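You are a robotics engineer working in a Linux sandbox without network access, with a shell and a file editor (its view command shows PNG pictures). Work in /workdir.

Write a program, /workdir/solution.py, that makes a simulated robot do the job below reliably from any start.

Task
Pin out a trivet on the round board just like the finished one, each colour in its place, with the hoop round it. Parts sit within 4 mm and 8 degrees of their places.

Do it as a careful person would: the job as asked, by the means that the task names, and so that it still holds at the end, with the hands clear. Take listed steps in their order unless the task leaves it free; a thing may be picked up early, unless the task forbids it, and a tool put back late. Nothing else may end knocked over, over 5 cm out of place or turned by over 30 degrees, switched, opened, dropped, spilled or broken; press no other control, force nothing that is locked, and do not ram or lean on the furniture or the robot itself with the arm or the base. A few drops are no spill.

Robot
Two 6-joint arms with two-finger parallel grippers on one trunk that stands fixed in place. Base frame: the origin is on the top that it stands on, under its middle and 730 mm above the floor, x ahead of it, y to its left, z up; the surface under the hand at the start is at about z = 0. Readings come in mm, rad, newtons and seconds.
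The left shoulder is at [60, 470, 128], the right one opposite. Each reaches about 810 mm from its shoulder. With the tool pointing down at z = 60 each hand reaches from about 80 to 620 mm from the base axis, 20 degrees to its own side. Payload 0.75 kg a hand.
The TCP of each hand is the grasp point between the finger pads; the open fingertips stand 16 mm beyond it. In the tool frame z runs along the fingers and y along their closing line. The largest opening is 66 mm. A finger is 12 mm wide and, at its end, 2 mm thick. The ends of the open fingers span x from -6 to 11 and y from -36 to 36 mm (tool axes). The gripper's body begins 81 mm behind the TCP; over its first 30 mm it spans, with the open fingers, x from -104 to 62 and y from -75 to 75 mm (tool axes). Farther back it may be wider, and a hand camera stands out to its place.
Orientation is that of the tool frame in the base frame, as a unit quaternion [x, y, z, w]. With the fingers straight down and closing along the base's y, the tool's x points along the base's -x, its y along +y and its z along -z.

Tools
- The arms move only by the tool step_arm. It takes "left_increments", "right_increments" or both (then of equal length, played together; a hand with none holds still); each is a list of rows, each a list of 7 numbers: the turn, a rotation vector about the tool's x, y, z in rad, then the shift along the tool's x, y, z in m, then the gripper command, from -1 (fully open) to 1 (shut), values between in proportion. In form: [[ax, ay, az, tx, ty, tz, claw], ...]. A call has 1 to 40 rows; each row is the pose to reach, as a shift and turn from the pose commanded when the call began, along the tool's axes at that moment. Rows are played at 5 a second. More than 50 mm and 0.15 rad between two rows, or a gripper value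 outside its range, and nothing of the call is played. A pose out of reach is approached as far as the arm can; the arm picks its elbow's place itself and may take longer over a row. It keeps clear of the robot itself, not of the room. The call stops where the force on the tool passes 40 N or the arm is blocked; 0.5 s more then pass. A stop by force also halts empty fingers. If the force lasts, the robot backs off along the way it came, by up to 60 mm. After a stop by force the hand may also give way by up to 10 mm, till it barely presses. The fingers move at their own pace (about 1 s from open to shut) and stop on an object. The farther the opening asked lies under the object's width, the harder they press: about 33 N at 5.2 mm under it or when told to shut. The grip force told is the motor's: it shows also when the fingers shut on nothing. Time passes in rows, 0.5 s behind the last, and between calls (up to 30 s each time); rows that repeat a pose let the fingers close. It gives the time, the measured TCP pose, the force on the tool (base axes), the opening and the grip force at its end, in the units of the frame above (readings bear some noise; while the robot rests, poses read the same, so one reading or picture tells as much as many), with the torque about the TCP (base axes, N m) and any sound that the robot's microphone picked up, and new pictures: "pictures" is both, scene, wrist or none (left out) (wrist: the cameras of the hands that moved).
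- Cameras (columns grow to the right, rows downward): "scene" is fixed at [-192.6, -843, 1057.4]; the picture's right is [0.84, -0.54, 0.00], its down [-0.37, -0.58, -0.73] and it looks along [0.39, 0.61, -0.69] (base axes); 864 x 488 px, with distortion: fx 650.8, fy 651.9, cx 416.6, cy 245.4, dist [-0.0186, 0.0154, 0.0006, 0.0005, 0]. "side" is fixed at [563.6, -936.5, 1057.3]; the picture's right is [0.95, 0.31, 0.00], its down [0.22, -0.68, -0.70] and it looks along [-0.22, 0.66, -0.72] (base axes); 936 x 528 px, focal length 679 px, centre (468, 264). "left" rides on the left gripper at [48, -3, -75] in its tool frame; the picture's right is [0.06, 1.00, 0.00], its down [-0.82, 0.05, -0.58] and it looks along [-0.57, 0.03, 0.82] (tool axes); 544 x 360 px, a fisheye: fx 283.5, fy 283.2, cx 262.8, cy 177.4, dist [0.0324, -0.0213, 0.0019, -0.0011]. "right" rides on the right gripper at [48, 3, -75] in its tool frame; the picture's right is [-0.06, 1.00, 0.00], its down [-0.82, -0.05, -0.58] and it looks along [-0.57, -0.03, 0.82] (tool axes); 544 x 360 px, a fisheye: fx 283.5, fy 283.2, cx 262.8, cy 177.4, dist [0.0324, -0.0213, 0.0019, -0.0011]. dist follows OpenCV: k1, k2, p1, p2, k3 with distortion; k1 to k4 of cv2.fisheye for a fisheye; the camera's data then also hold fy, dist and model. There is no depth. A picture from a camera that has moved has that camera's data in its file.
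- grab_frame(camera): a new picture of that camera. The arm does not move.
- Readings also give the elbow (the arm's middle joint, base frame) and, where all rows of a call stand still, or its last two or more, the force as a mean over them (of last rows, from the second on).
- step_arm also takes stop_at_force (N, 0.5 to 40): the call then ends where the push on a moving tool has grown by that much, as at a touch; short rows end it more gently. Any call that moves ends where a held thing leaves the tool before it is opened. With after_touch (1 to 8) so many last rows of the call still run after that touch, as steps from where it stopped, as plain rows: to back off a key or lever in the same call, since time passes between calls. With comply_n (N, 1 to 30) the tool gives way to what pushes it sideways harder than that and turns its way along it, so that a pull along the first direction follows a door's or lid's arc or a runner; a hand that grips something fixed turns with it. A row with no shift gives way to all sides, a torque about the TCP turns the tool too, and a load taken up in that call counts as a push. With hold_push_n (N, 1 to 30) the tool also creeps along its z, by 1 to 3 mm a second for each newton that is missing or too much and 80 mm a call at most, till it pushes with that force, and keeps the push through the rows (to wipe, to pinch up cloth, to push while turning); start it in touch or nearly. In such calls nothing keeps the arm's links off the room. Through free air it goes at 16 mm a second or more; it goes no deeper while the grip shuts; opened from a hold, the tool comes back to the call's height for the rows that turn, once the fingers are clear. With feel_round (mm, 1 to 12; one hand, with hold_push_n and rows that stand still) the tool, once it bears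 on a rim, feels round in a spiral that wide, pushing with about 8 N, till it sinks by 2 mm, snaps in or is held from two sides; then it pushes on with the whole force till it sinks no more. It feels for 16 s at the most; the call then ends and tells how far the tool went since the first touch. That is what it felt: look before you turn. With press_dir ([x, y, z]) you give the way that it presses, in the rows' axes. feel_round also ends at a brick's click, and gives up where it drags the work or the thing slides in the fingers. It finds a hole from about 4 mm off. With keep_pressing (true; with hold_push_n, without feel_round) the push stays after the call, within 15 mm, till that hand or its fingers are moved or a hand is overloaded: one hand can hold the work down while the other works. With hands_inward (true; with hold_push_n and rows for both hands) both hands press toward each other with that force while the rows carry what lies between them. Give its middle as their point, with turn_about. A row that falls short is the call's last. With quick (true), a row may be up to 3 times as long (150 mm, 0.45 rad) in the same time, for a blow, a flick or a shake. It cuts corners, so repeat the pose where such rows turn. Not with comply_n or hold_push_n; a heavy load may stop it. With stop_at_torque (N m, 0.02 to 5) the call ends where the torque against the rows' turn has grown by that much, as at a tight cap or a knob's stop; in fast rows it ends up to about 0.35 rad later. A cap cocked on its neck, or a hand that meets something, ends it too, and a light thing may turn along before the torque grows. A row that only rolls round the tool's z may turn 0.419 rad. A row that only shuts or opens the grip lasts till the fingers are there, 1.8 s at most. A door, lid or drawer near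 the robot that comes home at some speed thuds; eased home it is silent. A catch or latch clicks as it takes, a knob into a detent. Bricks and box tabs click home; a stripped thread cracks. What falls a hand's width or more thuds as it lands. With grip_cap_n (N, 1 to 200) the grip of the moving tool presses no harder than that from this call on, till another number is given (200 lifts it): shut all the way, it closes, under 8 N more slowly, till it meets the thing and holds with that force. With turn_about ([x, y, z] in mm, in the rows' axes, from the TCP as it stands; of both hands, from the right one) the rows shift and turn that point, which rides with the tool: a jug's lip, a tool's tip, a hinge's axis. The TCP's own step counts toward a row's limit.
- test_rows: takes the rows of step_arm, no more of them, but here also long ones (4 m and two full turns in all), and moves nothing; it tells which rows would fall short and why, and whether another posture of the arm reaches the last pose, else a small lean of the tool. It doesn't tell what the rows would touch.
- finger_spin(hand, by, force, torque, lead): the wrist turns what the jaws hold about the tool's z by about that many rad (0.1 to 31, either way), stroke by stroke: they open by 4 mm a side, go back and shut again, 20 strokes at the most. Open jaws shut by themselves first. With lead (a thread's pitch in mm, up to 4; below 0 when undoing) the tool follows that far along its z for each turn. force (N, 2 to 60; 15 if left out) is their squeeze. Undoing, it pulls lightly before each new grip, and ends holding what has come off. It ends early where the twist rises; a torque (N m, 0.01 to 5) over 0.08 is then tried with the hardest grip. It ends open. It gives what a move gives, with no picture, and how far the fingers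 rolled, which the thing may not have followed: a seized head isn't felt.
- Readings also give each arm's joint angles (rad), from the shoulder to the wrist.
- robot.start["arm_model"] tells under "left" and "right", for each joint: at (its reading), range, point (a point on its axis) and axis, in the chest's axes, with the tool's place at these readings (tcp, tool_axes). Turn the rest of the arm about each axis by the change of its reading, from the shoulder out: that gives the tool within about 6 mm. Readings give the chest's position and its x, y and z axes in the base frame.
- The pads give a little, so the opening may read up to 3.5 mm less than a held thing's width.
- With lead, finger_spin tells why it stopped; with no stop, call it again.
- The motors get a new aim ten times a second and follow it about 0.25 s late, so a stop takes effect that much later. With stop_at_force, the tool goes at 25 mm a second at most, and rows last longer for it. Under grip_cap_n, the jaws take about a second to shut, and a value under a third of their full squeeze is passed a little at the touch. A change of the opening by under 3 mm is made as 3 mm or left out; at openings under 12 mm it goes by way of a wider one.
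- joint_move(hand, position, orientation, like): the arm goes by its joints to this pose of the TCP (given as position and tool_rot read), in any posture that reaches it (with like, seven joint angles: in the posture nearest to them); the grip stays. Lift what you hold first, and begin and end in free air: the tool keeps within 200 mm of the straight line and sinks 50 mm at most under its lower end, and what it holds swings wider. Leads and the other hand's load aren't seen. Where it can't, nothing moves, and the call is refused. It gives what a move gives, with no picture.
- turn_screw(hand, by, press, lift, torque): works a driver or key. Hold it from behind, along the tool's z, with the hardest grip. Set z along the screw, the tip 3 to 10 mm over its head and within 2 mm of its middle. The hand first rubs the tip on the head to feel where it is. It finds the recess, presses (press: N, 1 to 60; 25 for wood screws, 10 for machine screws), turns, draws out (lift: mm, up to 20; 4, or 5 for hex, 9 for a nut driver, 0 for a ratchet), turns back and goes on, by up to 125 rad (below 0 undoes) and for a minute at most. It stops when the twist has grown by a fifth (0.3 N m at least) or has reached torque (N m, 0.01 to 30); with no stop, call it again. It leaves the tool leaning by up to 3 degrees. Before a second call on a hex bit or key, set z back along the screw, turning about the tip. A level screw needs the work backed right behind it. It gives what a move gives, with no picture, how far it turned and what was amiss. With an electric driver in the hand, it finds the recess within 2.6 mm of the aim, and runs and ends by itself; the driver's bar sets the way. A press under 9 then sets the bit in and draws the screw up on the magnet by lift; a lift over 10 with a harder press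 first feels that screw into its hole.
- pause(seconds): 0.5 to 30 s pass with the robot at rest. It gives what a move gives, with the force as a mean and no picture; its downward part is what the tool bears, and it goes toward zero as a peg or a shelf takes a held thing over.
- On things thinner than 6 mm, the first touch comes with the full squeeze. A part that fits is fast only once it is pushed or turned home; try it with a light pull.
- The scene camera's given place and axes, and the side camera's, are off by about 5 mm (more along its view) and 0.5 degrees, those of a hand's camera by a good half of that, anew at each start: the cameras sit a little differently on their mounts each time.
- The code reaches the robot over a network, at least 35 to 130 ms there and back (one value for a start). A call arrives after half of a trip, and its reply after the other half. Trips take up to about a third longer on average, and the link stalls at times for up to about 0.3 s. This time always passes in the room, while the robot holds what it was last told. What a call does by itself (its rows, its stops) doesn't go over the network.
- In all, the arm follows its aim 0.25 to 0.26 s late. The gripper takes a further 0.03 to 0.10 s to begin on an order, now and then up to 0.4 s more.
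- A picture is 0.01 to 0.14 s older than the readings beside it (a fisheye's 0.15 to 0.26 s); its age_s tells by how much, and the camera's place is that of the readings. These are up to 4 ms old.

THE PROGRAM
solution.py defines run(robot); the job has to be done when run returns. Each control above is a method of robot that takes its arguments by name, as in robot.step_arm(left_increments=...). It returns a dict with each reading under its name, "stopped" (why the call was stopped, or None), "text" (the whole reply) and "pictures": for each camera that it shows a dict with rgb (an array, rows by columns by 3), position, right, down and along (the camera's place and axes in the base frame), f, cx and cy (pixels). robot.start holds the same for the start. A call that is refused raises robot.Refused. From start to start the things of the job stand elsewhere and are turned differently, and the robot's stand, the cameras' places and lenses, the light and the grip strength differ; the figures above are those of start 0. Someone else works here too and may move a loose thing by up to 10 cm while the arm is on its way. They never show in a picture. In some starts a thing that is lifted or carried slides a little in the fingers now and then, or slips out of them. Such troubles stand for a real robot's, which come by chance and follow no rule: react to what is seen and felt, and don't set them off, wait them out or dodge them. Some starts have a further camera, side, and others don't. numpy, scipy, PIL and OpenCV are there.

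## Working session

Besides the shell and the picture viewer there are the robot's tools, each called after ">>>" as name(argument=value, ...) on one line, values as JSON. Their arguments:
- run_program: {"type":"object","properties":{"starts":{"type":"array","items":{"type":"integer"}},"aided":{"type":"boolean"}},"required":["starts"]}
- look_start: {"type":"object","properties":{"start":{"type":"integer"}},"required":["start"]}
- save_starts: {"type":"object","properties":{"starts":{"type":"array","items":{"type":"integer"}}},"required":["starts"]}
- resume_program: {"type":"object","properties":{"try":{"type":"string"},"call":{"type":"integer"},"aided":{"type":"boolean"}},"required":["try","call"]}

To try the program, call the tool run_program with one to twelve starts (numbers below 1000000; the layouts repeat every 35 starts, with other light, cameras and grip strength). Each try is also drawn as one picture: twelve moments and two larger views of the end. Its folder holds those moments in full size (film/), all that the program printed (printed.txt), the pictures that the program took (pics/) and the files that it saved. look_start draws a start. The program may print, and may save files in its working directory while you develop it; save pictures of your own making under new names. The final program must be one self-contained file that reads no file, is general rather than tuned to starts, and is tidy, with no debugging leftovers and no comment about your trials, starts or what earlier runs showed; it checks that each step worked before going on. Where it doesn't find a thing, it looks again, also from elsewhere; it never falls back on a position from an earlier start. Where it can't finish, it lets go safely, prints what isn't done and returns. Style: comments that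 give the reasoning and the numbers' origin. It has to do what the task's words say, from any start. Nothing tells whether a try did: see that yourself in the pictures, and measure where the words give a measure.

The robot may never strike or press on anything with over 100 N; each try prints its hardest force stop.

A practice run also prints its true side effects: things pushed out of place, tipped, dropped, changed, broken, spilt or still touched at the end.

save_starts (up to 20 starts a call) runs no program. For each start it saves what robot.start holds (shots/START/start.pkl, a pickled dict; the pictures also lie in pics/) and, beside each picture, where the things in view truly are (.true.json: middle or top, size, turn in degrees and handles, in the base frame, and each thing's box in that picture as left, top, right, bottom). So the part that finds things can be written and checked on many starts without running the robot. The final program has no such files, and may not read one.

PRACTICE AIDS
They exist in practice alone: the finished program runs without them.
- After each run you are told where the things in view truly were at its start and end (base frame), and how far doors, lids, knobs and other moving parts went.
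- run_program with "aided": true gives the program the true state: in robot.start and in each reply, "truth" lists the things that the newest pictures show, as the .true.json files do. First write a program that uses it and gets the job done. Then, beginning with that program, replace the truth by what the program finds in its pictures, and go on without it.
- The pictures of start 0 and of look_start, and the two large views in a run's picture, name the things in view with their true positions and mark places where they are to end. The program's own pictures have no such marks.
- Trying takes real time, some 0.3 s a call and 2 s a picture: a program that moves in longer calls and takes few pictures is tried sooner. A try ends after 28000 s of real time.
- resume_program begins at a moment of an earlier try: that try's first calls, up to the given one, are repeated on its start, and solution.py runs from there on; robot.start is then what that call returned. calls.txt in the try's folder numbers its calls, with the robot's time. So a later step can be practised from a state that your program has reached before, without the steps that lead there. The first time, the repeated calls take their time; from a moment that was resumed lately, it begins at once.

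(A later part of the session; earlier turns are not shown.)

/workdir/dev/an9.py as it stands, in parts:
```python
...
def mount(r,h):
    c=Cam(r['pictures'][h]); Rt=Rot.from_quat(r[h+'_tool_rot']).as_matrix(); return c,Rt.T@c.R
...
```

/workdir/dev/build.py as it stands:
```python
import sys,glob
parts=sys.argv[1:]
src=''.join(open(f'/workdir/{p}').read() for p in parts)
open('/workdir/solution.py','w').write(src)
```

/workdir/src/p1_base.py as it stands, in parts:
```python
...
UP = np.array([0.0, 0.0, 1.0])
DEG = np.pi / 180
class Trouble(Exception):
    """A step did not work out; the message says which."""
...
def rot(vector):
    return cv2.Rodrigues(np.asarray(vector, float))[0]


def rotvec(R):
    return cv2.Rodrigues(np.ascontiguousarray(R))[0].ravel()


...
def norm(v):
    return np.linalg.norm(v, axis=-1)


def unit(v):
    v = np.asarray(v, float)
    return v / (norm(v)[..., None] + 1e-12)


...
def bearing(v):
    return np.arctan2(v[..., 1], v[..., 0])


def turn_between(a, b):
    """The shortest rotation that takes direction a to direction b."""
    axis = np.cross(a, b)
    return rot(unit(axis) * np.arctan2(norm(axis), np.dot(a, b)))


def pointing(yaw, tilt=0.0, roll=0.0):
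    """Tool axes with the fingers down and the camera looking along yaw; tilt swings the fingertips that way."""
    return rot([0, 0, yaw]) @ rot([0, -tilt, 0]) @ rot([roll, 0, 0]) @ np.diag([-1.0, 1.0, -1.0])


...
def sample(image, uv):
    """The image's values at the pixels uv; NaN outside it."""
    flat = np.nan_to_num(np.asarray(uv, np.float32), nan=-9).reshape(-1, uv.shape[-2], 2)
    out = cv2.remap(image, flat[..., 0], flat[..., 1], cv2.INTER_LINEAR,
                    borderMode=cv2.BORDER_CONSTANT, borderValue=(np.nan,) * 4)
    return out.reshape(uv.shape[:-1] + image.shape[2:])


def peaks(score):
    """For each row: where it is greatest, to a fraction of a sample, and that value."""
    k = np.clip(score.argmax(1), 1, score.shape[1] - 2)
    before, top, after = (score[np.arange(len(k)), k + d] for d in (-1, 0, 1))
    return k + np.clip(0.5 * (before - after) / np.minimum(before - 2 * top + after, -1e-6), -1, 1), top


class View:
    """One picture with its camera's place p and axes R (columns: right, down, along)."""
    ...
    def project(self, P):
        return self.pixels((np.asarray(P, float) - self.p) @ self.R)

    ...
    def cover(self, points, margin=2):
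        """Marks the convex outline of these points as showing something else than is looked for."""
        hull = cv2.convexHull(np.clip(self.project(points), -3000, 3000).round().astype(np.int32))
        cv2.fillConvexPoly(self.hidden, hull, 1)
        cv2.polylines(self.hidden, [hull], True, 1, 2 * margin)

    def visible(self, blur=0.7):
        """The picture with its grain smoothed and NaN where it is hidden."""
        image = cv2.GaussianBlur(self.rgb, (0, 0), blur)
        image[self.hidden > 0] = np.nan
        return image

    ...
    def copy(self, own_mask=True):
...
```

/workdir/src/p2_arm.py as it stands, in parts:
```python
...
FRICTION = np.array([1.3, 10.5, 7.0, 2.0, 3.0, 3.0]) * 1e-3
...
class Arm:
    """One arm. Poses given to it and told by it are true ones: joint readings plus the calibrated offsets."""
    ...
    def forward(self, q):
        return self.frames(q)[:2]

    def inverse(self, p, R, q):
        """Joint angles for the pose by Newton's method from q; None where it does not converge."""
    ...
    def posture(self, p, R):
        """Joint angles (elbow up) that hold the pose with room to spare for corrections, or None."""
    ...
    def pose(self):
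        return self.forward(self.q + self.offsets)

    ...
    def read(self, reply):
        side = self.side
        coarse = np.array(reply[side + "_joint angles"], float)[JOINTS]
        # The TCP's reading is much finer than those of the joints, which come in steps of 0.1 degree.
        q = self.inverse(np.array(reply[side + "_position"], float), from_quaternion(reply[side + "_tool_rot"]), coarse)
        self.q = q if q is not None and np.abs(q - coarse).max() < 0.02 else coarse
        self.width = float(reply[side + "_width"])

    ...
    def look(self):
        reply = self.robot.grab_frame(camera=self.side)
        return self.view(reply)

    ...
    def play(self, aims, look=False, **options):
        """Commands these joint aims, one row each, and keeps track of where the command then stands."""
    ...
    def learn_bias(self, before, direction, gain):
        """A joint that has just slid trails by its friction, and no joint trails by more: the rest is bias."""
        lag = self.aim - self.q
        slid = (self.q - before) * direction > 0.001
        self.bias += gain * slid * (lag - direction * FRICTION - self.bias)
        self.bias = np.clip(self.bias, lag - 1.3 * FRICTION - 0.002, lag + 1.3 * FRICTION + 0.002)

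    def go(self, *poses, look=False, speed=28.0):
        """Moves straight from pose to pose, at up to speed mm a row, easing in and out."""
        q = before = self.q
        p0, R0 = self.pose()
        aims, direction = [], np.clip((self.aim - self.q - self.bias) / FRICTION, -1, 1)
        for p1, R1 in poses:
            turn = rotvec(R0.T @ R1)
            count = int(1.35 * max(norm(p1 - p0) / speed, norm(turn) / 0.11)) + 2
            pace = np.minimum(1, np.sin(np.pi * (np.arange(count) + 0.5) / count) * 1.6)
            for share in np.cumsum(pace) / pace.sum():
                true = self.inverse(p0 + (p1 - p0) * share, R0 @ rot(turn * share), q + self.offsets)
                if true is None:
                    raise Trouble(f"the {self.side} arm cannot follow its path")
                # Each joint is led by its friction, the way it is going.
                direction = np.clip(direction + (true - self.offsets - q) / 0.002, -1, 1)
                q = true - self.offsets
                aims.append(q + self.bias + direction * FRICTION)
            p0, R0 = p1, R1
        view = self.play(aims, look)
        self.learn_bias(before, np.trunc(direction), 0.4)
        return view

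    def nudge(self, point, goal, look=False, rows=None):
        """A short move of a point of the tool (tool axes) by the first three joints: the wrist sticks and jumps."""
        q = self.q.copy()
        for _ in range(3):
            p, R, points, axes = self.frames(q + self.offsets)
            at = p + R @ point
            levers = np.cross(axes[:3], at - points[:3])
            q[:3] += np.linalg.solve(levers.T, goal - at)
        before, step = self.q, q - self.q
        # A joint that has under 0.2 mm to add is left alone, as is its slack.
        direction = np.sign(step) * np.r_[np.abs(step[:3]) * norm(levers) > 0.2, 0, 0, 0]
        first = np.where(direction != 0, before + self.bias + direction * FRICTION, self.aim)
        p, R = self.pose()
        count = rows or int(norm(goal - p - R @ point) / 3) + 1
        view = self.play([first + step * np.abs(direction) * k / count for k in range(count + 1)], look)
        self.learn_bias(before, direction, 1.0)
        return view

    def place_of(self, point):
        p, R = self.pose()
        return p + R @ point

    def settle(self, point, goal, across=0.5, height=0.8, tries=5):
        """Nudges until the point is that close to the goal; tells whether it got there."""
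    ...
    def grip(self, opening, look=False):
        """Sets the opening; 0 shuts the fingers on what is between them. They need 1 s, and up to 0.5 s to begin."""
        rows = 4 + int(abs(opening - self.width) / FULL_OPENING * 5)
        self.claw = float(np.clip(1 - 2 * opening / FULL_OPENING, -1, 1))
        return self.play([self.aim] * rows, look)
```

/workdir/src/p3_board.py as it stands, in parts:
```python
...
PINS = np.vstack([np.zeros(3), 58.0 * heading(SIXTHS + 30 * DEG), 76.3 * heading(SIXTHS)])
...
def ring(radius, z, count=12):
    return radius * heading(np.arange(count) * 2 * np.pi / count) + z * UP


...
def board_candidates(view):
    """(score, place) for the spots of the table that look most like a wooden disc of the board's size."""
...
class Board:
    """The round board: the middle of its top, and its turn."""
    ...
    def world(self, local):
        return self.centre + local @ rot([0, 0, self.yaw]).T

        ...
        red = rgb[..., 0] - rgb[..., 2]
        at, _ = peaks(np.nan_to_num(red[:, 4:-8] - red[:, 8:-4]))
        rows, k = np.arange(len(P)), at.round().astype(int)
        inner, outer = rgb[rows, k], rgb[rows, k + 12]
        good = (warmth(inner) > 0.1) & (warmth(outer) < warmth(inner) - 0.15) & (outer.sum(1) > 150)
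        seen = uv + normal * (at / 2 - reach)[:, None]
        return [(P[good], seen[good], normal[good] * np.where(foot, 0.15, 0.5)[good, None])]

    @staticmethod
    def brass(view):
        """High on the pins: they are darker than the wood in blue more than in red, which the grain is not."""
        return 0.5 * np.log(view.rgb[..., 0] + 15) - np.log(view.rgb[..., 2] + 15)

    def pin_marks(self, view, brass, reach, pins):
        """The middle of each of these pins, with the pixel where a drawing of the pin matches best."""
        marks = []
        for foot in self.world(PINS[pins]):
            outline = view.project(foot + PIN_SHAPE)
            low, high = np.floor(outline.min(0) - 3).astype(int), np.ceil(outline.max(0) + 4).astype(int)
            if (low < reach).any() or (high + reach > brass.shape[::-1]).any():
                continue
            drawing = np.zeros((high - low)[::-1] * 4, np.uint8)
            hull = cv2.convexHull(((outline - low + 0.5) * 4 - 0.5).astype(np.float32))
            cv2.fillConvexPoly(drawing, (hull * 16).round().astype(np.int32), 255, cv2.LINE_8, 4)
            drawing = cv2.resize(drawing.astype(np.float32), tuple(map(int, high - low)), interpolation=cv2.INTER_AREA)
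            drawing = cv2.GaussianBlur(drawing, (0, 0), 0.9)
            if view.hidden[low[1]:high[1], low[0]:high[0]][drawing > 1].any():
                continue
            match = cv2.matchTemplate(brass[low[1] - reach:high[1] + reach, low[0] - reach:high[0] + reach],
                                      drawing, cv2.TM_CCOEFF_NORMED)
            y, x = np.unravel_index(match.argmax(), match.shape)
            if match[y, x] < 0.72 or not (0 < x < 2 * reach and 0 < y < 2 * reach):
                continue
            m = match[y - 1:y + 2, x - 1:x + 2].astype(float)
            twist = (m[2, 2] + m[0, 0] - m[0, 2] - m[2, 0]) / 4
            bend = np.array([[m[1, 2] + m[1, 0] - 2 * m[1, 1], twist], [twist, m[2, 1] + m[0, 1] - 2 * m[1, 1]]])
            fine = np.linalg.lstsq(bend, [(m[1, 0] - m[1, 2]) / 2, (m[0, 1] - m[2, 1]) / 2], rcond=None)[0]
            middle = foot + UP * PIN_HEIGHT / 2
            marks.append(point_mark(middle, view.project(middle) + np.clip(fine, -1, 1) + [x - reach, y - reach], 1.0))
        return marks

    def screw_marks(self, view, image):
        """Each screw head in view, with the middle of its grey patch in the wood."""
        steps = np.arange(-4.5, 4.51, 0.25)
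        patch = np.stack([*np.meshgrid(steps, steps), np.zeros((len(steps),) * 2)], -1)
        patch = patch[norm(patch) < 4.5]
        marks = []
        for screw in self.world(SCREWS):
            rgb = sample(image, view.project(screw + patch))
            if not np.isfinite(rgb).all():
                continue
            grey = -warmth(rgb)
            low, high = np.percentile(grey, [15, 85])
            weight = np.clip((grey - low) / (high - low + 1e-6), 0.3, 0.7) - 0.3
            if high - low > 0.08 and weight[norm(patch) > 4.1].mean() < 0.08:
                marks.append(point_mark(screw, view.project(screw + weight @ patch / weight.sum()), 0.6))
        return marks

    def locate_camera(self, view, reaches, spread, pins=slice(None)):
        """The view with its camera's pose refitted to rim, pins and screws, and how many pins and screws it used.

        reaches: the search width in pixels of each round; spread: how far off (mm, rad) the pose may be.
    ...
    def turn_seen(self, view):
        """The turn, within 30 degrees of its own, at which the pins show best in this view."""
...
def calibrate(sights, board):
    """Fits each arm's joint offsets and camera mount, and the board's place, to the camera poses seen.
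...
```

View /workdir/dev/a.png

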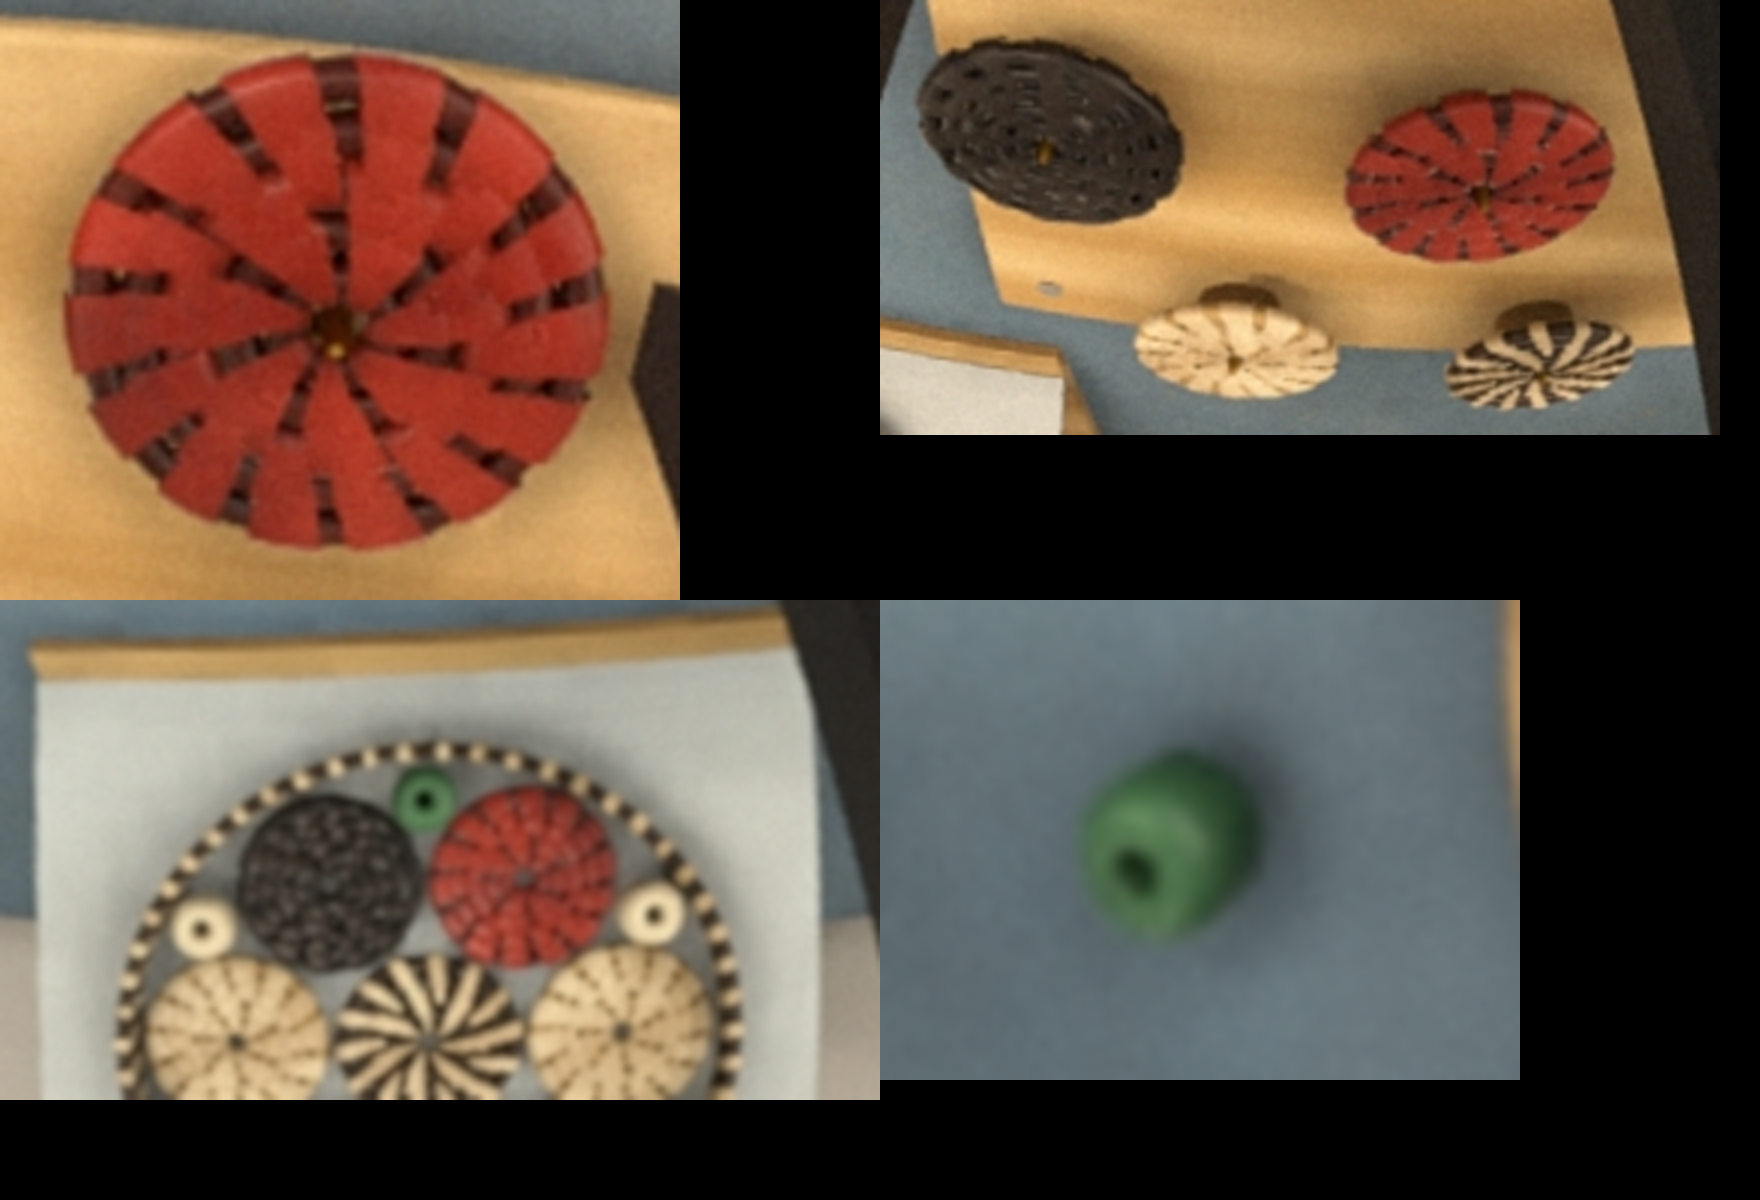

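```bash
cd /workdir; cat > dev/x_parts.py <<'E'
PROFILE={'rosette':[(25,-3),(26.6,-2.2),(27.3,-.8),(27.3,.8),(26.6,2.2),(25,3)],
         'bead':[(6.3,-7.5),(7.9,-5.8),(9,-3),(9.3,0),(9,3),(7.9,5.8),(6.3,7.5)]}
SHAPE={k:np.vstack([ring(r,z,72) for r,z in v]) for k,v in PROFILE.items()}
def xsil(kind,c,a,view,n=60):
    P=SHAPE[kind]@turn_between(UP,a).T
    d=unit(c-view.p); u=unit(np.cross(d,view.R[:,1])); e=ring(1,0,n)[:,:2]@np.array([u,np.cross(d,u)])
    Q=P+c-view.p
    return P[((Q@e.T)/(Q@d)[:,None]).argmax(0)],e
def xfit(kind,c,a,view,axes,sig,reaches=(8,4,3)):
    im=view.visible(); x=np.zeros(6); sig=np.array(sig,float)
    def un(x): y=x*sig; return c+axes@y[:3],rot(axes@y[3:])
    for w in reaches:
        c1,T=un(x); P,e=xsil(kind,c1,T@a,view); uv=view.project(c1+P); n=unit(view.project(c1+P+e)-uv); t=n[:,::-1]*[1,-1]
        s=np.arange(-w-1.5,w+1.51,.5)
        pr=np.sqrt(np.mean([sample(im,uv[:,None]+n[:,None]*s[:,None]+k*t[:,None]) for k in(-1.5,0,1.5)],0))
        g=norm(pr[:,6:]-pr[:,:-6]); ok=np.isfinite(g).all(1); at,top=peaks(np.nan_to_num(g)); ok&=top>0.8
        seen=uv+n*(at/2-w)[:,None]; P0=P@T
        def fn(x):
            c2,T2=un(x); return np.r_[((view.project(c2+P0@T2.T)-seen)*n).sum(1)[ok],x*.5]
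        o=least_squares(fn,x,loss='soft_l1',f_scale=.5); x=o.x
    c1,T=un(x)
    return c1,T@a,int(ok.sum()),float(np.median(abs(o.fun)))
E
cat > dev/logwrap.py <<'E'
import pickle,time
class Tap:
    """dev only: records every call"""
    def __init__(s,robot): s._r=robot; s.start=robot.start; s.Refused=robot.Refused; s.log=[('start',{},robot.start)]; s.notes=[]; s.truth=robot.start.get('truth')
    def __getattr__(s,n):
        f=getattr(s._r,n)
        def call(**kw):
            try: r=f(**kw)
            except s.Refused as e: s.log.append((n,kw,{'refused':str(e)})); raise
            s.log.append((n,kw,r))
            if 'truth' in r and r.get('pictures'): s.truth=r['truth']
            return r
        return call
    def note(s,tag,**kw): s.notes.append((len(s.log)-1,tag,kw))
    def save(s): pickle.dump((s.log,s.notes),open('log.pkl','wb'))
E
cat > dev/exp3.py <<'E'
np.set_printoptions(precision=2,suppress=True,linewidth=200)
def park(arm):
    sg=np.sign(arm.shoulder[1]); p,R=arm.pose()
    arm.go((np.r_[p[:2],max(p[2],200)],R),(np.array([260,sg*480,220.]),pointing(0)))
def sight(arm,board,view,first):
    b=Board(board.centre,board.yaw)
    if first:
        c=min(board_candidates(view),key=lambda s:norm(s[1]-board.centre)); b.centre=c[1].copy()
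    view,_=b.locate_camera(view,(25,15),(15,3*DEG))
    b.yaw+=b.turn_seen(view)
    view,n=b.locate_camera(view,(10,5,3,3),(15,5*DEG))
    T=rot([0,0,b.yaw])
    return n,(view.q,T.T@(view.p-b.centre),T.T@view.R)
CAL=[(0,0,0,210),(50,10,0,140),(50,30,10,110),(0,30,-10,170),(-50,25,0,100),(-50,-5,10,150),(0,10,-10,80),(15,-10,0,110)]
def cal(t,arm,board,sights):
    az=bearing(board.centre-arm.shoulder); sg=np.sign(arm.shoulder[1])
    for yaw,tilt,roll,d in CAL:
        R=pointing(az-sg*yaw*DEG*(1 if yaw>0 else .6),tilt*DEG,roll*DEG); p=board.centre-R@unit([-.4,0,.9])*d
        if arm.posture(p,R) is None: print('skip',yaw,tilt); continue
        v=arm.go((p,R),look=True)
        n,s=sight(arm,board,v,not sights[arm])
        if n>=6: sights[arm].append(s)
        rms=calibrate(sights,board)
        print(arm.side,n,f'{rms:.2f}',board.centre,f'{board.yaw/DEG:.2f}',arm.offsets/DEG,arm.mount[0],'err',arm.pose()[0]-p)
        t.note('cal',view=v)
def above(arm,z):
    p,R=arm.pose(); return (np.r_[p[:2],z],R)
def truth(t,name,near):
    c=[x for x in t.truth if name in x['name']]
    if not c: return None
    x=min(c,key=lambda x:norm(np.array(x['centre'])-near)); return x
def tr(t,name,near):
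    x=truth(t,name,near); return x and (x['centre'],x['tilt'])
def carry(t,arm,board,name,kind,c,R,pin,bare,depth,opening,off=(0,0,0)):
    g=np.array([3,0,depth]); half={'rosette':3,'bead':7.5}[kind]
    arm.go(above(arm,110),(np.r_[(c-R@g)[:2],110],R)); arm.grip(opening)
    v=arm.go((c-R@g+UP*45,R),look=True)
    c1,a1,n,res=xfit(kind,c,UP,v,np.eye(3),[5,5,2,.02,.02,.02],(14,8,4,3)); t.note('rest',view=v,name=name,c=c1,truth=truth(t,name,c)); print(name,'truth',c,'seen',c1,n,f'{res:.2f}')
    arm.go((c1-R@g+UP*18,R)); arm.settle(g,c1+UP*16,1,2); v=arm.look()
    c1,a1,n,res=xfit(kind,c1,UP,v,np.eye(3),[5,5,2,.02,.02,.02]); t.note('rest',view=v,name=name,c=c1,truth=truth(t,name,c)); print('  seen',c1,n,f'{res:.2f}')
    arm.nudge(g,c1+UP*1); arm.settle(g,c1,.8,.8); print('  at',arm.place_of(g)-c1)
    v=arm.grip(0,look=True); p,Rt=arm.pose(); hold=(Rt.T@(c1-p),Rt.T@UP); print('  width',arm.width,'hold',hold[0],tr(t,name,c)); t.note('held',view=v,name=name,hold=hold,truth=truth(t,name,c))
    arm.nudge(g,c1+UP*14)
    def held(v,hold):
        p,Rt=v.tool; c,a,n,res=xfit(kind,p+Rt@hold[0],Rt@hold[1],v,Rt,[2,2,2,.03,.06,.03]); hold=(Rt.T@(c-p),Rt.T@a)
        t.note('held',view=v,name=name,hold=hold,truth=truth(t,name,c)); print('  hold',hold[0],hold[1],n,f'{res:.2f}',c,tr(t,name,c),arm.width); return hold
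    v=arm.go(above(arm,90),look=True); hold=held(v,hold)
    foot=board.world(PINS[pin]); pt=hold[0]-hold[1]*half
    v=arm.go((foot+UP*90-R@pt,R),(foot+UP*40-R@pt,R),look=True)
    shift=np.zeros(3)
    for h in (25,24):
        hold=held(v,hold); pt=hold[0]-hold[1]*half; p,Rt=v.tool; v.cover(p+Rt@hold[0]+SHAPE[kind]@turn_between(UP,Rt@hold[1]).T,3)
        for k in range(13):
            if k not in bare: v.cover(board.world(PINS[k])+SHAPE['rosette' if k<7 else 'bead']+UP*(3 if k<7 else 7.5),3)
        v2,n=board.locate_camera(v,(5,3),(1,.25*DEG),bare); shift=v.p+v.R@(v2.R.T@(foot+UP*20-v2.p))-foot-UP*20
        print('  shift',shift,n,'now',arm.place_of(pt)-foot-shift)
        if h==25:
            ok=arm.settle(pt,foot+shift+off+UP*h); v=arm.look()
    for h in (15,8):
        v=arm.nudge(pt,foot+shift+off+UP*h,look=True); print('  down',h,arm.place_of(pt)-foot-shift,t.log[-1][2][arm.side+'_contact_force']); held(v,hold)
    v=arm.grip(arm.width+9,look=True); print('  released',tr(t,name,foot),foot)
    arm.nudge(pt,foot+UP*30); v=arm.go(above(arm,110),look=True); t.note('placed',view=v,name=name,c=foot+UP*half,truth=truth(t,name,foot)); print('  placed',tr(t,name,foot))
    bare.remove(pin)
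def run(robot):
    t=Tap(robot)
    try:
        T0=t.truth; L,Rt=Arm(t,'left'),Arm(t,'right')
        park(Rt); park(L)
        r=t.grab_frame(camera='scene'); print(list(r)[:30]); T0=T0+[x for x in t.truth if x not in T0]
        board=Board(board_candidates(View(r['pictures']['scene']))[0][1]); print(board.centre)
        sights={L:[],Rt:[]}
        cal(t,Rt,board,sights); Rt.go(above(Rt,150)); park(Rt); cal(t,L,board,sights)
        t.note('calib',board=(board.centre,board.yaw),L=(L.offsets,L.mount),R=(Rt.offsets,Rt.mount))
        # touch test
        R=pointing(-60*DEG); spot=board.world(np.array([0,30,0.])); L.grip(0); tip=np.array([3,0,16.])
        L.go((spot+UP*60,R),(spot+UP*26,R)); L.settle(tip,spot+UP*5); z=[]
        for k in range(12):
            L.nudge(tip,L.place_of(tip)*[0,0,1]+spot*[1,1,0]-UP*1.2); z.append(L.place_of(tip)[2]-spot[2])
        print('touch',np.array(z),t.log[-1][2]['left_contact_force']); t.note('touch',view=L.look())
        L.go(above(L,100))
        bare=list(range(13))
        for name,near,pin,yaw,off in (('red rosette',[222,256,25],3,-30,(0,0,0)),('black rosette',[310,212,25],1,-110,(1.5,0,0)),('cream rosette',[222,344,25],5,-40,(0,0,0)),('striped rosette',[398,344,25],0,-60,(0,2.5,0))):
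            x=min([x for x in T0 if x['name']==name],key=lambda x:norm(np.array(x['centre'])-near))
            carry(t,L,board,name,'rosette',np.array(x['centre'],float),pointing(yaw*DEG,10*DEG),pin,bare,10.,66,np.array(off))
        park(L)
        for name,near,pin,yaw in (('green bead',[256,-270,8],10,30),('cream bead',[144,-56,8],11,60)):
            x=min([x for x in T0 if x['name']==name],key=lambda x:norm(np.array(x['centre'])-near))
            carry(t,Rt,board,name,'bead',np.array(x['centre'],float),pointing(yaw*DEG,10*DEG),pin,bare,12.,40)
    finally: t.save()
E
python dev/build.py src/p1_base.py src/p2_arm.py src/p3_board.py dev/x_parts.py dev/logwrap.py dev/exp3.py
cat > dev/t3.py <<'E'
import sys,pickle,time,glob; sys.path.insert(0,'dev')
exec(open('solution.py').read())
class R: pass
L=pickle.load(open('runs/005_start7/log.pkl','rb')); r=R(); r.start=L[0][2]
arms={h:Arm(r,h) for h in('left','right')}; board=Board([280,45,20.]); sights={a:[] for a in arms.values()}
for tag,kw,rep in L:
    if tag=='cal' and len(sights[arms[kw['h']]])<9:
        a=arms[kw['h']]; a.read(rep); t=time.time(); v=a.view(rep); n,s=sight(a,board,v,not sights[a]); t1=time.time()
        if n>=6: sights[a].append(s)
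        rms=calibrate(sights,board); print(a.side,n,f'{rms:.2f}',board.centre,f'{board.yaw/DEG:.2f}',a.offsets/DEG,a.mount[0],f'{t1-t:.2f} {time.time()-t1:.2f}')
for a in arms.values(): print([a.posture(np.array([280,45,100.]),pointing(y*DEG,10*DEG)) is not None for y in range(-180,180,30)])
im=v.rgb.copy(); im[v.hidden>0]+=[80,0,0]; cv2.imwrite('dev/a.png',im[...,::-1])
E
python dev/t3.py
```

```text
left 8 0.01 [283.47  42.86  20.57] -1.72 [ 0.16 -1.32  0.2   0.85 -2.1   0.39] [ 46.98  -4.   -74.65] 0.09 0.05
left 11 0.06 [290.32  31.04  19.66] -1.21 [ 0.83  1.19 -1.85 -0.07 -2.95  2.1 ] [ 46.12  -3.7  -74.7 ] 0.05 0.06
left 9 0.18 [291.64  31.31  20.27] -1.32 [ 0.73  1.28 -2.06 -0.18 -2.92  1.96] [ 46.19  -2.84 -75.07] 0.06 0.12
left 11 0.31 [292.1   32.33  20.31] -1.13 [ 0.61  1.23 -1.97 -0.1  -2.93  2.04] [ 46.5   -2.82 -75.17] 0.06 0.12
left 10 0.32 [292.52  32.84  19.1 ] -0.86 [ 0.54  1.15 -1.78 -0.04 -3.03  2.14] [ 46.38  -2.98 -74.29] 0.06 0.19
left 12 0.42 [293.13  32.29  18.57] -0.53 [ 0.57  1.21 -1.9  -0.17 -3.    2.61] [ 46.44  -3.38 -73.47] 0.06 0.19
left 10 0.45 [292.95  34.01  18.  ] -0.58 [ 0.5   1.04 -1.62 -0.14 -3.09  2.51] [ 46.83  -2.82 -73.44] 0.06 0.20
left 12 0.45 [293.31  34.29  17.49] -0.56 [ 0.43  1.04 -1.58 -0.09 -3.12  2.41] [ 46.95  -2.82 -73.12] 0.05 0.21
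left 11 0.43 [293.63  34.59  17.07] -0.53 [ 0.39  1.05 -1.52 -0.11 -3.17  2.42] [ 46.96  -2.75 -73.  ] 0.06 0.26
right 12 0.41 [290.7   33.03  16.98] -0.92 [-0.39  0.55 -0.52 -4.41  1.3  -2.03] [ 47.3    3.5  -75.86] 0.08 0.56
right 13 0.39 [289.58  32.49  16.76] -1.07 [ 0.19  0.3   0.15 -4.81  0.85 -1.  ] [ 45.75   1.38 -76.09] 0.06 0.65
right 13 0.38 [286.85  30.89  16.76] -1.39 [ 0.31  0.03  0.85 -4.88  0.49 -0.51] [ 45.26   3.   -77.56] 0.06 0.75
right 10 0.48 [288.12  30.98  17.38] -1.12 [ 0.18  0.2   0.59 -4.91  0.56 -0.87] [ 44.99   2.3  -78.03] 0.05 0.64
right 11 0.49 [287.45  30.71  17.11] -1.22 [ 0.24  0.05  0.54 -4.92  0.72 -0.74] [ 45.48   2.87 -76.38] 0.06 0.87
right 12 0.48 [287.1   30.7   17.14] -1.30 [ 0.26  0.06  0.56 -4.94  0.72 -0.6 ] [ 45.4    3.13 -76.45] 0.06 0.91
right 13 0.47 [287.4   30.87  16.99] -1.26 [ 0.24  0.13  0.5  -4.95  0.7  -0.63] [ 45.29   2.99 -76.65] 0.06 0.94
right 11 0.46 [287.44  30.96  17.03] -1.27 [ 0.23  0.16  0.48 -4.93  0.68 -0.64] [ 45.29   3.06 -76.79] 0.07 0.85
right 11 0.46 [288.36  31.6   17.13] -1.18 [ 0.15  0.31  0.38 -4.97  0.62 -0.77] [ 44.86   2.72 -77.25] 0.05 1.06
[True, True, True, True, True, True, True, True, True, True, False, True]
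[True, False, False, False, False, True, True, True, True, True, True, True][ WARN:0@10.213] global loadsave.cpp:1063 imwrite_ Unsupported depth image for selected encoder is fallbacked to CV_8U.
```

View /workdir/dev/a.png

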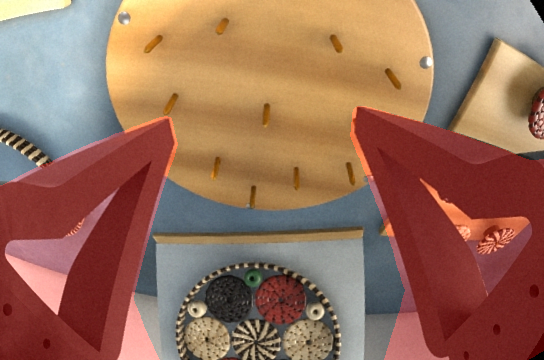

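>>> run_program(starts=[0], aided=true)

```text
start 0: the program crashed; ended at 38 s after 12 calls; force stops 0; side effects: none; picture: runs/006_start0/film.png
truly, at the start (base frame, mm): striped rosette middle [398.0, 344.0, 25.0], turned 90.0 degrees; cream rosette middle [222.0, 344.0, 25.0], turned 90.0 degrees; red rosette middle [222.0, 256.0, 25.0], turned 90.0 degrees; black rosette middle [310.0, 388.0, 25.0], turned 90.0 degrees; cream rosette middle [398.0, 256.0, 25.0], turned 99.0 degrees; red rosette middle [310.0, 300.0, 25.0], turned 90.0 degrees; black rosette middle [310.0, 212.0, 25.0], turned 90.0 degrees; green bead middle [132.0, -230.0, 8.0], turned -6.0 degrees; cream bead middle [144.0, -56.0, 8.0], turned -158.0 degrees; green bead middle [274.0, -117.0, 8.0], turned 129.0 degrees; cream bead middle [14.0, -81.0, 8.0], turned -123.0 degrees; green bead middle [256.0, -270.0, 8.0], turned 85.0 degrees; cream bead middle [91.0, -231.0, 8.0], turned 117.0 degrees; striped border hoop middle [481.0, -249.0, 8.0], turned -158.0 degrees; finished trivet middle [568.0, 86.0, 114.0], turned -84.0 degrees
truly, at the end (base frame, mm): striped rosette middle [398.0, 344.0, 25.0], turned 90.0 degrees; cream rosette middle [222.0, 344.0, 25.0], turned 90.0 degrees; red rosette middle [222.0, 256.0, 25.0], turned 90.0 degrees; black rosette middle [310.0, 388.0, 25.0], turned 90.0 degrees; cream rosette middle [398.0, 256.0, 25.0], turned 99.0 degrees; red rosette middle [310.0, 300.0, 25.0], turned 90.0 degrees; black rosette middle [310.0, 212.0, 25.0], turned 90.0 degrees; green bead middle [132.0, -230.0, 8.0], turned -6.0 degrees; cream bead middle [144.0, -56.0, 8.0], turned -158.0 degrees; green bead middle [274.0, -117.0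, 8.0], turned 129.0 degrees; cream bead middle [14.0, -81.0, 8.0], turned -123.0 degrees; green bead middle [256.0, -270.0, 8.0], turned 85.0 degrees; cream bead middle [91.0, -231.0, 8.0], turned 117.0 degrees; striped border hoop middle [481.0, -249.0, 8.0], turned -158.0 degrees; finished trivet middle [568.0, 86.0, 114.0], turned -84.0 degrees
['stopped', 'text', 'taken', 'truth', 'pictures']
[275.  40.  20.]
right 13 0.03 [278.01  36.84  19.92] 0.10 [ 2.82  0.18 -0.3  -6.48 -0.23 -0.41] [ 47.78   1.97 -76.1 ] err [-2.37  4.27  0.98]
right 15 0.14 [279.15  33.57  19.57] -0.99 [ 2.39 -0.23  0.43 -6.24 -0.26  0.31] [ 47.64   3.77 -76.63] err [-0.03 -2.63  0.1 ]
right 13 0.21 [283.18  34.73  20.23] -0.64 [ 2.02  0.16 -0.08 -6.23 -0.18 -0.43] [ 46.56   2.64 -77.81] err [ 3.97 -0.07 -1.61]
right 10 0.29 [285.72  34.    20.16] -0.45 [ 1.72  0.41 -0.38 -6.24  0.1  -0.91] [ 46.18   2.02 -78.23] err [ 2.07 -0.92  0.39]
right 10 0.42 [287.4   32.6   20.02] -0.53 [ 1.4   0.28 -0.21 -6.25  0.05 -1.17] [ 45.87   2.06 -77.63] err [ 1.13 -0.88  0.43]
right 12 0.43 [288.76  30.94  20.11] -0.57 [ 1.19  0.11  0.02 -6.29 -0.02 -1.31] [ 46.13   2.09 -77.44] err [ 1.55 -0.56  0.81]
right 10 0.48 [290.25  30.5   19.53] -0.72 [ 1.    0.19 -0.02 -6.26 -0.03 -1.34] [ 46.19   2.27 -77.09] err [ 0.92 -0.83 -3.78]
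right 12 0.47 [291.78  30.96  19.23] -0.98 [ 0.87  0.36 -0.22 -6.22 -0.02 -1.21] [ 45.95   2.58 -77.01] err [0.74 1.71 0.67]
Traceback (most recent call last):
  File "solution.py", line 676, in run
    cal(t,Rt,board,sights); Rt.go(above(Rt,150)); park(Rt); cal(t,L,board,sights)
                                                  ~~~~^^^^
  File "solution.py", line 608, in park
    arm.go((np.r_[p[:2],max(p[2],200)],R),(np.array([260,sg*480,220.]),pointing(0)))
    ~~~~~~^^^^^^^^^^^^^^^^^^^^^^^^^^^^^^^^^^^^^^^^^^^^^^^^^^^^^^^^^^^^^^^^^^^^^^^^^^
  File "solution.py", line 326, in go
    raise Trouble(f"the {self.side} arm cannot follow its path")
<run_path>.Trouble: the right arm cannot follow its path

During handling of the above exception, another exception occurred:

Traceback (most recent call last):
  File "solution.py", line 693, in run
    finally: t.save()
             ~~~~~~^^
  File "solution.py", line 604, in save
    def save(s): pickle.dump((s.log,s.notes),open('log.pkl','wb'))
                 ~~~~~~~~~~~^^^^^^^^^^^^^^^^^^^^^^^^^^^^^^^^^^^^^^
_pickle.PicklingError: Can't pickle <class '<run_path>.View'>: import of module '<run_path>' failed
```

```bash
cd /workdir; python - <<'E'
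s=open('src/p2_arm.py').read()
a=s.index('    def go(self'); b=s.index('    def nudge(')
s=s[:a]+'''    @staticmethod
    def shares(length, turn):
        """Parts of the way done after each row: 28 mm or 0.11 rad a row at most, easing in and out."""
        count = int(1.35 * max(length / 28, turn / 0.11)) + 2
        pace = np.minimum(1, np.sin(np.pi * (np.arange(count) + 0.5) / count) * 1.6)
        return np.cumsum(pace) / pace.sum()

    def line(self, q, p1, R1):
        """Joint angles along the straight way from the posture q to a pose; None if it leaves the arm's reach."""
        p0, R0 = self.forward(q)
        turn, path = rotvec(R0.T @ R1), []
        for share in self.shares(norm(p1 - p0), norm(turn)):
            q = self.inverse(p0 + (p1 - p0) * share, R0 @ rot(turn * share), q)
            if q is None:
                return None
            path.append(q)
        return path

    def swing(self, q0, q1):
        """Joint angles along the way on which all joints turn evenly; it never leaves their ranges."""
        poses = [self.forward(q) for q in np.linspace(q0, q1, 7)]
        length = max(norm(b[0] - a[0]) for a, b in zip(poses, poses[1:])) * 6
        turn = max(norm(rotvec(a[1].T @ b[1])) for a, b in zip(poses, poses[1:])) * 6
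        return [q0 + (q1 - q0) * share for share in self.shares(length, turn)]

    def joints(self):
        return self.q + self.offsets

    def follow(self, path, look=False):
        """Plays a path of true joint angles; each joint is led by its friction, the way it is going."""
        if path is None:
            raise Trouble(f"the {self.side} arm cannot reach its goal")
        q = before = self.q
        aims, direction = [], np.clip((self.aim - self.q - self.bias) / FRICTION, -1, 1)
        for true in path:
            direction = np.clip(direction + (true - self.offsets - q) / 0.002, -1, 1)
            q = true - self.offsets
            aims.append(q + self.bias + direction * FRICTION)
        view = self.play(aims, look)
        self.learn_bias(before, np.trunc(direction), 0.4)
        return view

    def go(self, p, R, look=False):
        return self.follow(self.line(self.joints(), p, R), look)

'''+s[b:]
s=s.replace("return self.forward(self.q + self.offsets)","return self.forward(self.joints())")
open('src/p2_arm.py','w').write(s)
s=open('dev/exp3.py').read()
s=s.replace("arm.go((np.r_[p[:2],max(p[2],200)],R),(np.array([260,sg*480,220.]),pointing(0)))","sw(arm,np.array([260,sg*480,220.]),pointing(0))")
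s=s.replace("def sight(","def sw(arm,p,R,look=False): return arm.follow(arm.swing(arm.joints(),arm.posture(p,R)),look)\ndef sight(")
s=s.replace("v=arm.go((p,R),look=True)","v=sw(arm,p,R,True)")
s=s.replace("arm.go(above(arm,110),(np.r_[(c-R@g)[:2],110],R))","sw(arm,np.r_[(c-R@g)[:2],110],R)")
s=s.replace("arm.go((c-R@g+UP*45,R),look=True)","arm.go(c-R@g+UP*45,R,look=True)").replace("arm.go((c1-R@g+UP*18,R))","arm.go(c1-R@g+UP*18,R)")
s=s.replace("arm.go(above(arm,90),look=True)","arm.go(*above(arm,100),look=True)").replace("v=arm.go((foot+UP*90-R@pt,R),(foot+UP*40-R@pt,R),look=True)","sw(arm,foot+UP*70-R@pt,R); v=arm.go(foot+UP*40-R@pt,R,look=True)")
s=s.replace("arm.go(above(arm,110),look=True)","arm.go(*above(arm,100),look=True)").replace(" Rt.go(above(Rt,150));","")
s=s.replace("L.go((spot+UP*60,R),(spot+UP*26,R))","sw(L,spot+UP*70,R); L.go(spot+UP*26,R)").replace("L.go(above(L,100))","L.go(*above(L,100))")
s=s.replace("print(list(r)[:30]); ","")
open('dev/exp3.py','w').write(s)
s=open('dev/logwrap.py').read()
s=s.replace("def note(s,tag,**kw): s.notes.append((len(s.log)-1,tag,kw))","""def note(s,tag,**kw):
        if 'view' in kw: kw['view']={k:(v.astype(np.uint8) if k=='rgb' else v.copy() if k=='hidden' else v) for k,v in kw['view'].__dict__.items()}
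        s.notes.append((len(s.log)-1,tag,kw))""")
open('dev/logwrap.py','w').write(s)
E
python dev/build.py src/p1_base.py src/p2_arm.py src/p3_board.py dev/x_parts.py dev/logwrap.py dev/exp3.py
```

```text
(no output)
```

>>> run_program(starts=[0], aided=true)

```text
start 0: the program ran to its end; ended at 372 s after 194 calls; force stops 0; side effects: none; picture: runs/007_start0/film.png
truly, at the start (base frame, mm): striped rosette middle [398.0, 344.0, 25.0], turned 90.0 degrees; cream rosette middle [222.0, 344.0, 25.0], turned 90.0 degrees; red rosette middle [222.0, 256.0, 25.0], turned 90.0 degrees; black rosette middle [310.0, 388.0, 25.0], turned 90.0 degrees; cream rosette middle [398.0, 256.0, 25.0], turned 99.0 degrees; red rosette middle [310.0, 300.0, 25.0], turned 90.0 degrees; black rosette middle [310.0, 212.0, 25.0], turned 90.0 degrees; green bead middle [132.0, -230.0, 8.0], turned -6.0 degrees; cream bead middle [144.0, -56.0, 8.0], turned -158.0 degrees; green bead middle [274.0, -117.0, 8.0], turned 129.0 degrees; cream bead middle [14.0, -81.0, 8.0], turned -123.0 degrees; green bead middle [256.0, -270.0, 8.0], turned 85.0 degrees; cream bead middle [91.0, -231.0, 8.0], turned 117.0 degrees; striped border hoop middle [481.0, -249.0, 8.0], turned -158.0 degrees; finished trivet middle [568.0, 86.0, 114.0], turned -84.0 degrees
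truly, at the end (base frame, mm): striped rosette middle [280.0, 40.0, 21.0], turned 91.0 degrees; cream rosette middle [284.0, -20.0, 39.0], turned 87.0 degrees; red rosette middle [231.0, 69.0, 21.0], turned 91.0 degrees; black rosette middle [310.0, 388.0, 25.0], turned 90.0 degrees; cream rosette middle [398.0, 256.0, 25.0], turned 99.0 degrees; red rosette middle [310.0, 300.0, 25.0], turned 90.0 degrees; black rosette middle [330.0, 69.0, 21.0], turned 93.0 degrees; green bead middle [132.0, -230.0, 8.0], turned -6.0 degrees; cream bead middle [145.0, -55.0, 8.0], turned -158.0 degrees; green bead middle [274.0, -117.0, 8.0], turned 129.0 degrees; cream bead middle [14.0, -81.0, 8.0], turned -123.0 degrees; green bead middle [217.0, 37.0, 28.0], turned 96.0 degrees; cream bead middle [91.0, -231.0, 8.0], turned 117.0 degrees; striped border hoop middle [481.0, -249.0, 8.0], turned -158.0 degrees; finished trivet middle [568.0, 86.0, 114.0], turned -84.0 degrees
.51  0.97] 4 now [ 0.52  2.74 23.95]
  down 15 [-0.73  2.42 14.56] [-5.1, 9.3, 1.2]
  hold [ 3.44 -1.07  7.53] [-0.17 -0.04 -0.98] 42 0.99 [279.9   38.72  37.13] ([280.0, 41.0, 32.0], 3) 54.8
  down 8 [-0.58  1.91  7.44] [-6.3, 9.8, 0.0]
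  hold [ 2.92 -1.03  8.87] [-0.14 -0.04 -0.99] 43 0.92 [280.44  37.63  28.74] ([280.0, 40.0, 25.0], 3) 54.8
  released ([280.0, 40.0, 21.0], 0) [281.51  36.32  18.83]
  placed ([280.0, 40.0, 21.0], 0)
green bead truth [ 256. -270.    8.] seen [ 253.33 -276.     15.29] 60 0.36
  seen [ 254.35 -276.38   12.77] 60 0.35
  at [-1.32 -1.79 -2.4 ]
  width 17.2 hold [-0.25  0.95  8.36] ([257.0, -272.0, 8.0], 0)
  hold [0.34 0.37 7.83] [-0.1  -0.02 -0.99] 28 0.09 [ 256.13 -275.47   93.85] ([259.0, -270.0, 88.0], 4) 17.2
  hold [1.69 0.86 6.99] [-0.12 -0.01 -0.99] 27 0.45 [204.53  35.32  65.93] ([209.0, 41.0, 57.0], 4) 17.2
  shift [-0.1  -0.23  1.53] 4 now [-0.18 -0.55 38.08]
  hold [1.63 0.28 6.9 ] [-0.14 -0.02 -0.99] 26 0.20 [205.55  36.74  55.3 ] ([209.0, 43.0, 46.0], 2) 17.2
  shift [-0.49  0.1   1.25] 3 now [ 1.08  0.47 27.73]
  down 15 [ 5.58  1.81 18.8 ] [2.7, 1.9, 10.0]
  hold [-3.93  0.25 15.24] [-0.69  0.07 -0.72] 21 0.58 [216.17  41.37  39.1 ] ([214.0, 44.0, 40.0], 50) 17.2
  down 8 [ 6.87 -3.51  9.75] [6.6, 9.5, 17.4]
  hold [3.69 0.82 0.44] [-0.11 -0.   -0.99] 22 0.46 [208.3   32.18  43.34] ([217.0, 39.0, 30.0], 72) 17.2
  released ([217.0, 37.0, 28.0], 66) [205.21  36.29  18.83]
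  placed ([217.0, 37.0, 28.0], 66)
cream bead truth [144. -56.   8.] seen [142.23 -63.6   19.91] 60 0.24
  seen [142.   -63.51  19.38] 60 0.28
  at [-0.26  0.39 -0.08]
  width 0.0 hold [ 2.45 -0.27 13.1 ] ([145.0, -55.0, 8.0], 0)
  hold [ 2.45 -0.27 13.1 ] [-0.14 -0.02 -0.99] 0 0.00 [141.67 -63.85  87.84] ([145.0, -55.0, 8.0], 0) 0.0
  hold [ 2.45 -0.27 13.1 ] [-0.14 -0.02 -0.99] 0 0.00 [242.7  -29.6   67.21] ([145.0, -55.0, 8.0], 0) 0.0
  shift [-0.44 -0.08  0.72] 3 now [-0.25  0.56 40.16]
  hold [ 2.45 -0.27 13.1 ] [-0.14 -0.02 -0.99] 0 0.00 [241.91 -30.77  50.58] ([145.0, -55.0, 8.0], 0) 0.0
  shift [-0.69  0.15  1.18] 4 now [-0.86 -1.05 23.07]
  down 15 [ 0.37  0.47 15.54] [-3.9, -11.1, 1.8]
  hold [ 2.45 -0.27 13.1 ] [-0.14 -0.02 -0.99] 0 0.00 [243.18 -29.15  43.05] ([145.0, -55.0, 8.0], 0) 0.0
  down 8 [ 0.34  0.6  15.48] [-7.0, -15.2, 12.1]
  hold [ 2.45 -0.27 13.1 ] [-0.14 -0.02 -0.99] 0 0.00 [243.15 -28.99  42.99] ([145.0, -55.0, 8.0], 0) 0.0
  released ([145.0, -55.0, 8.0], 0) [243.39 -29.77  18.83]
  placed ([145.0, -55.0, 8.0], 0)
```

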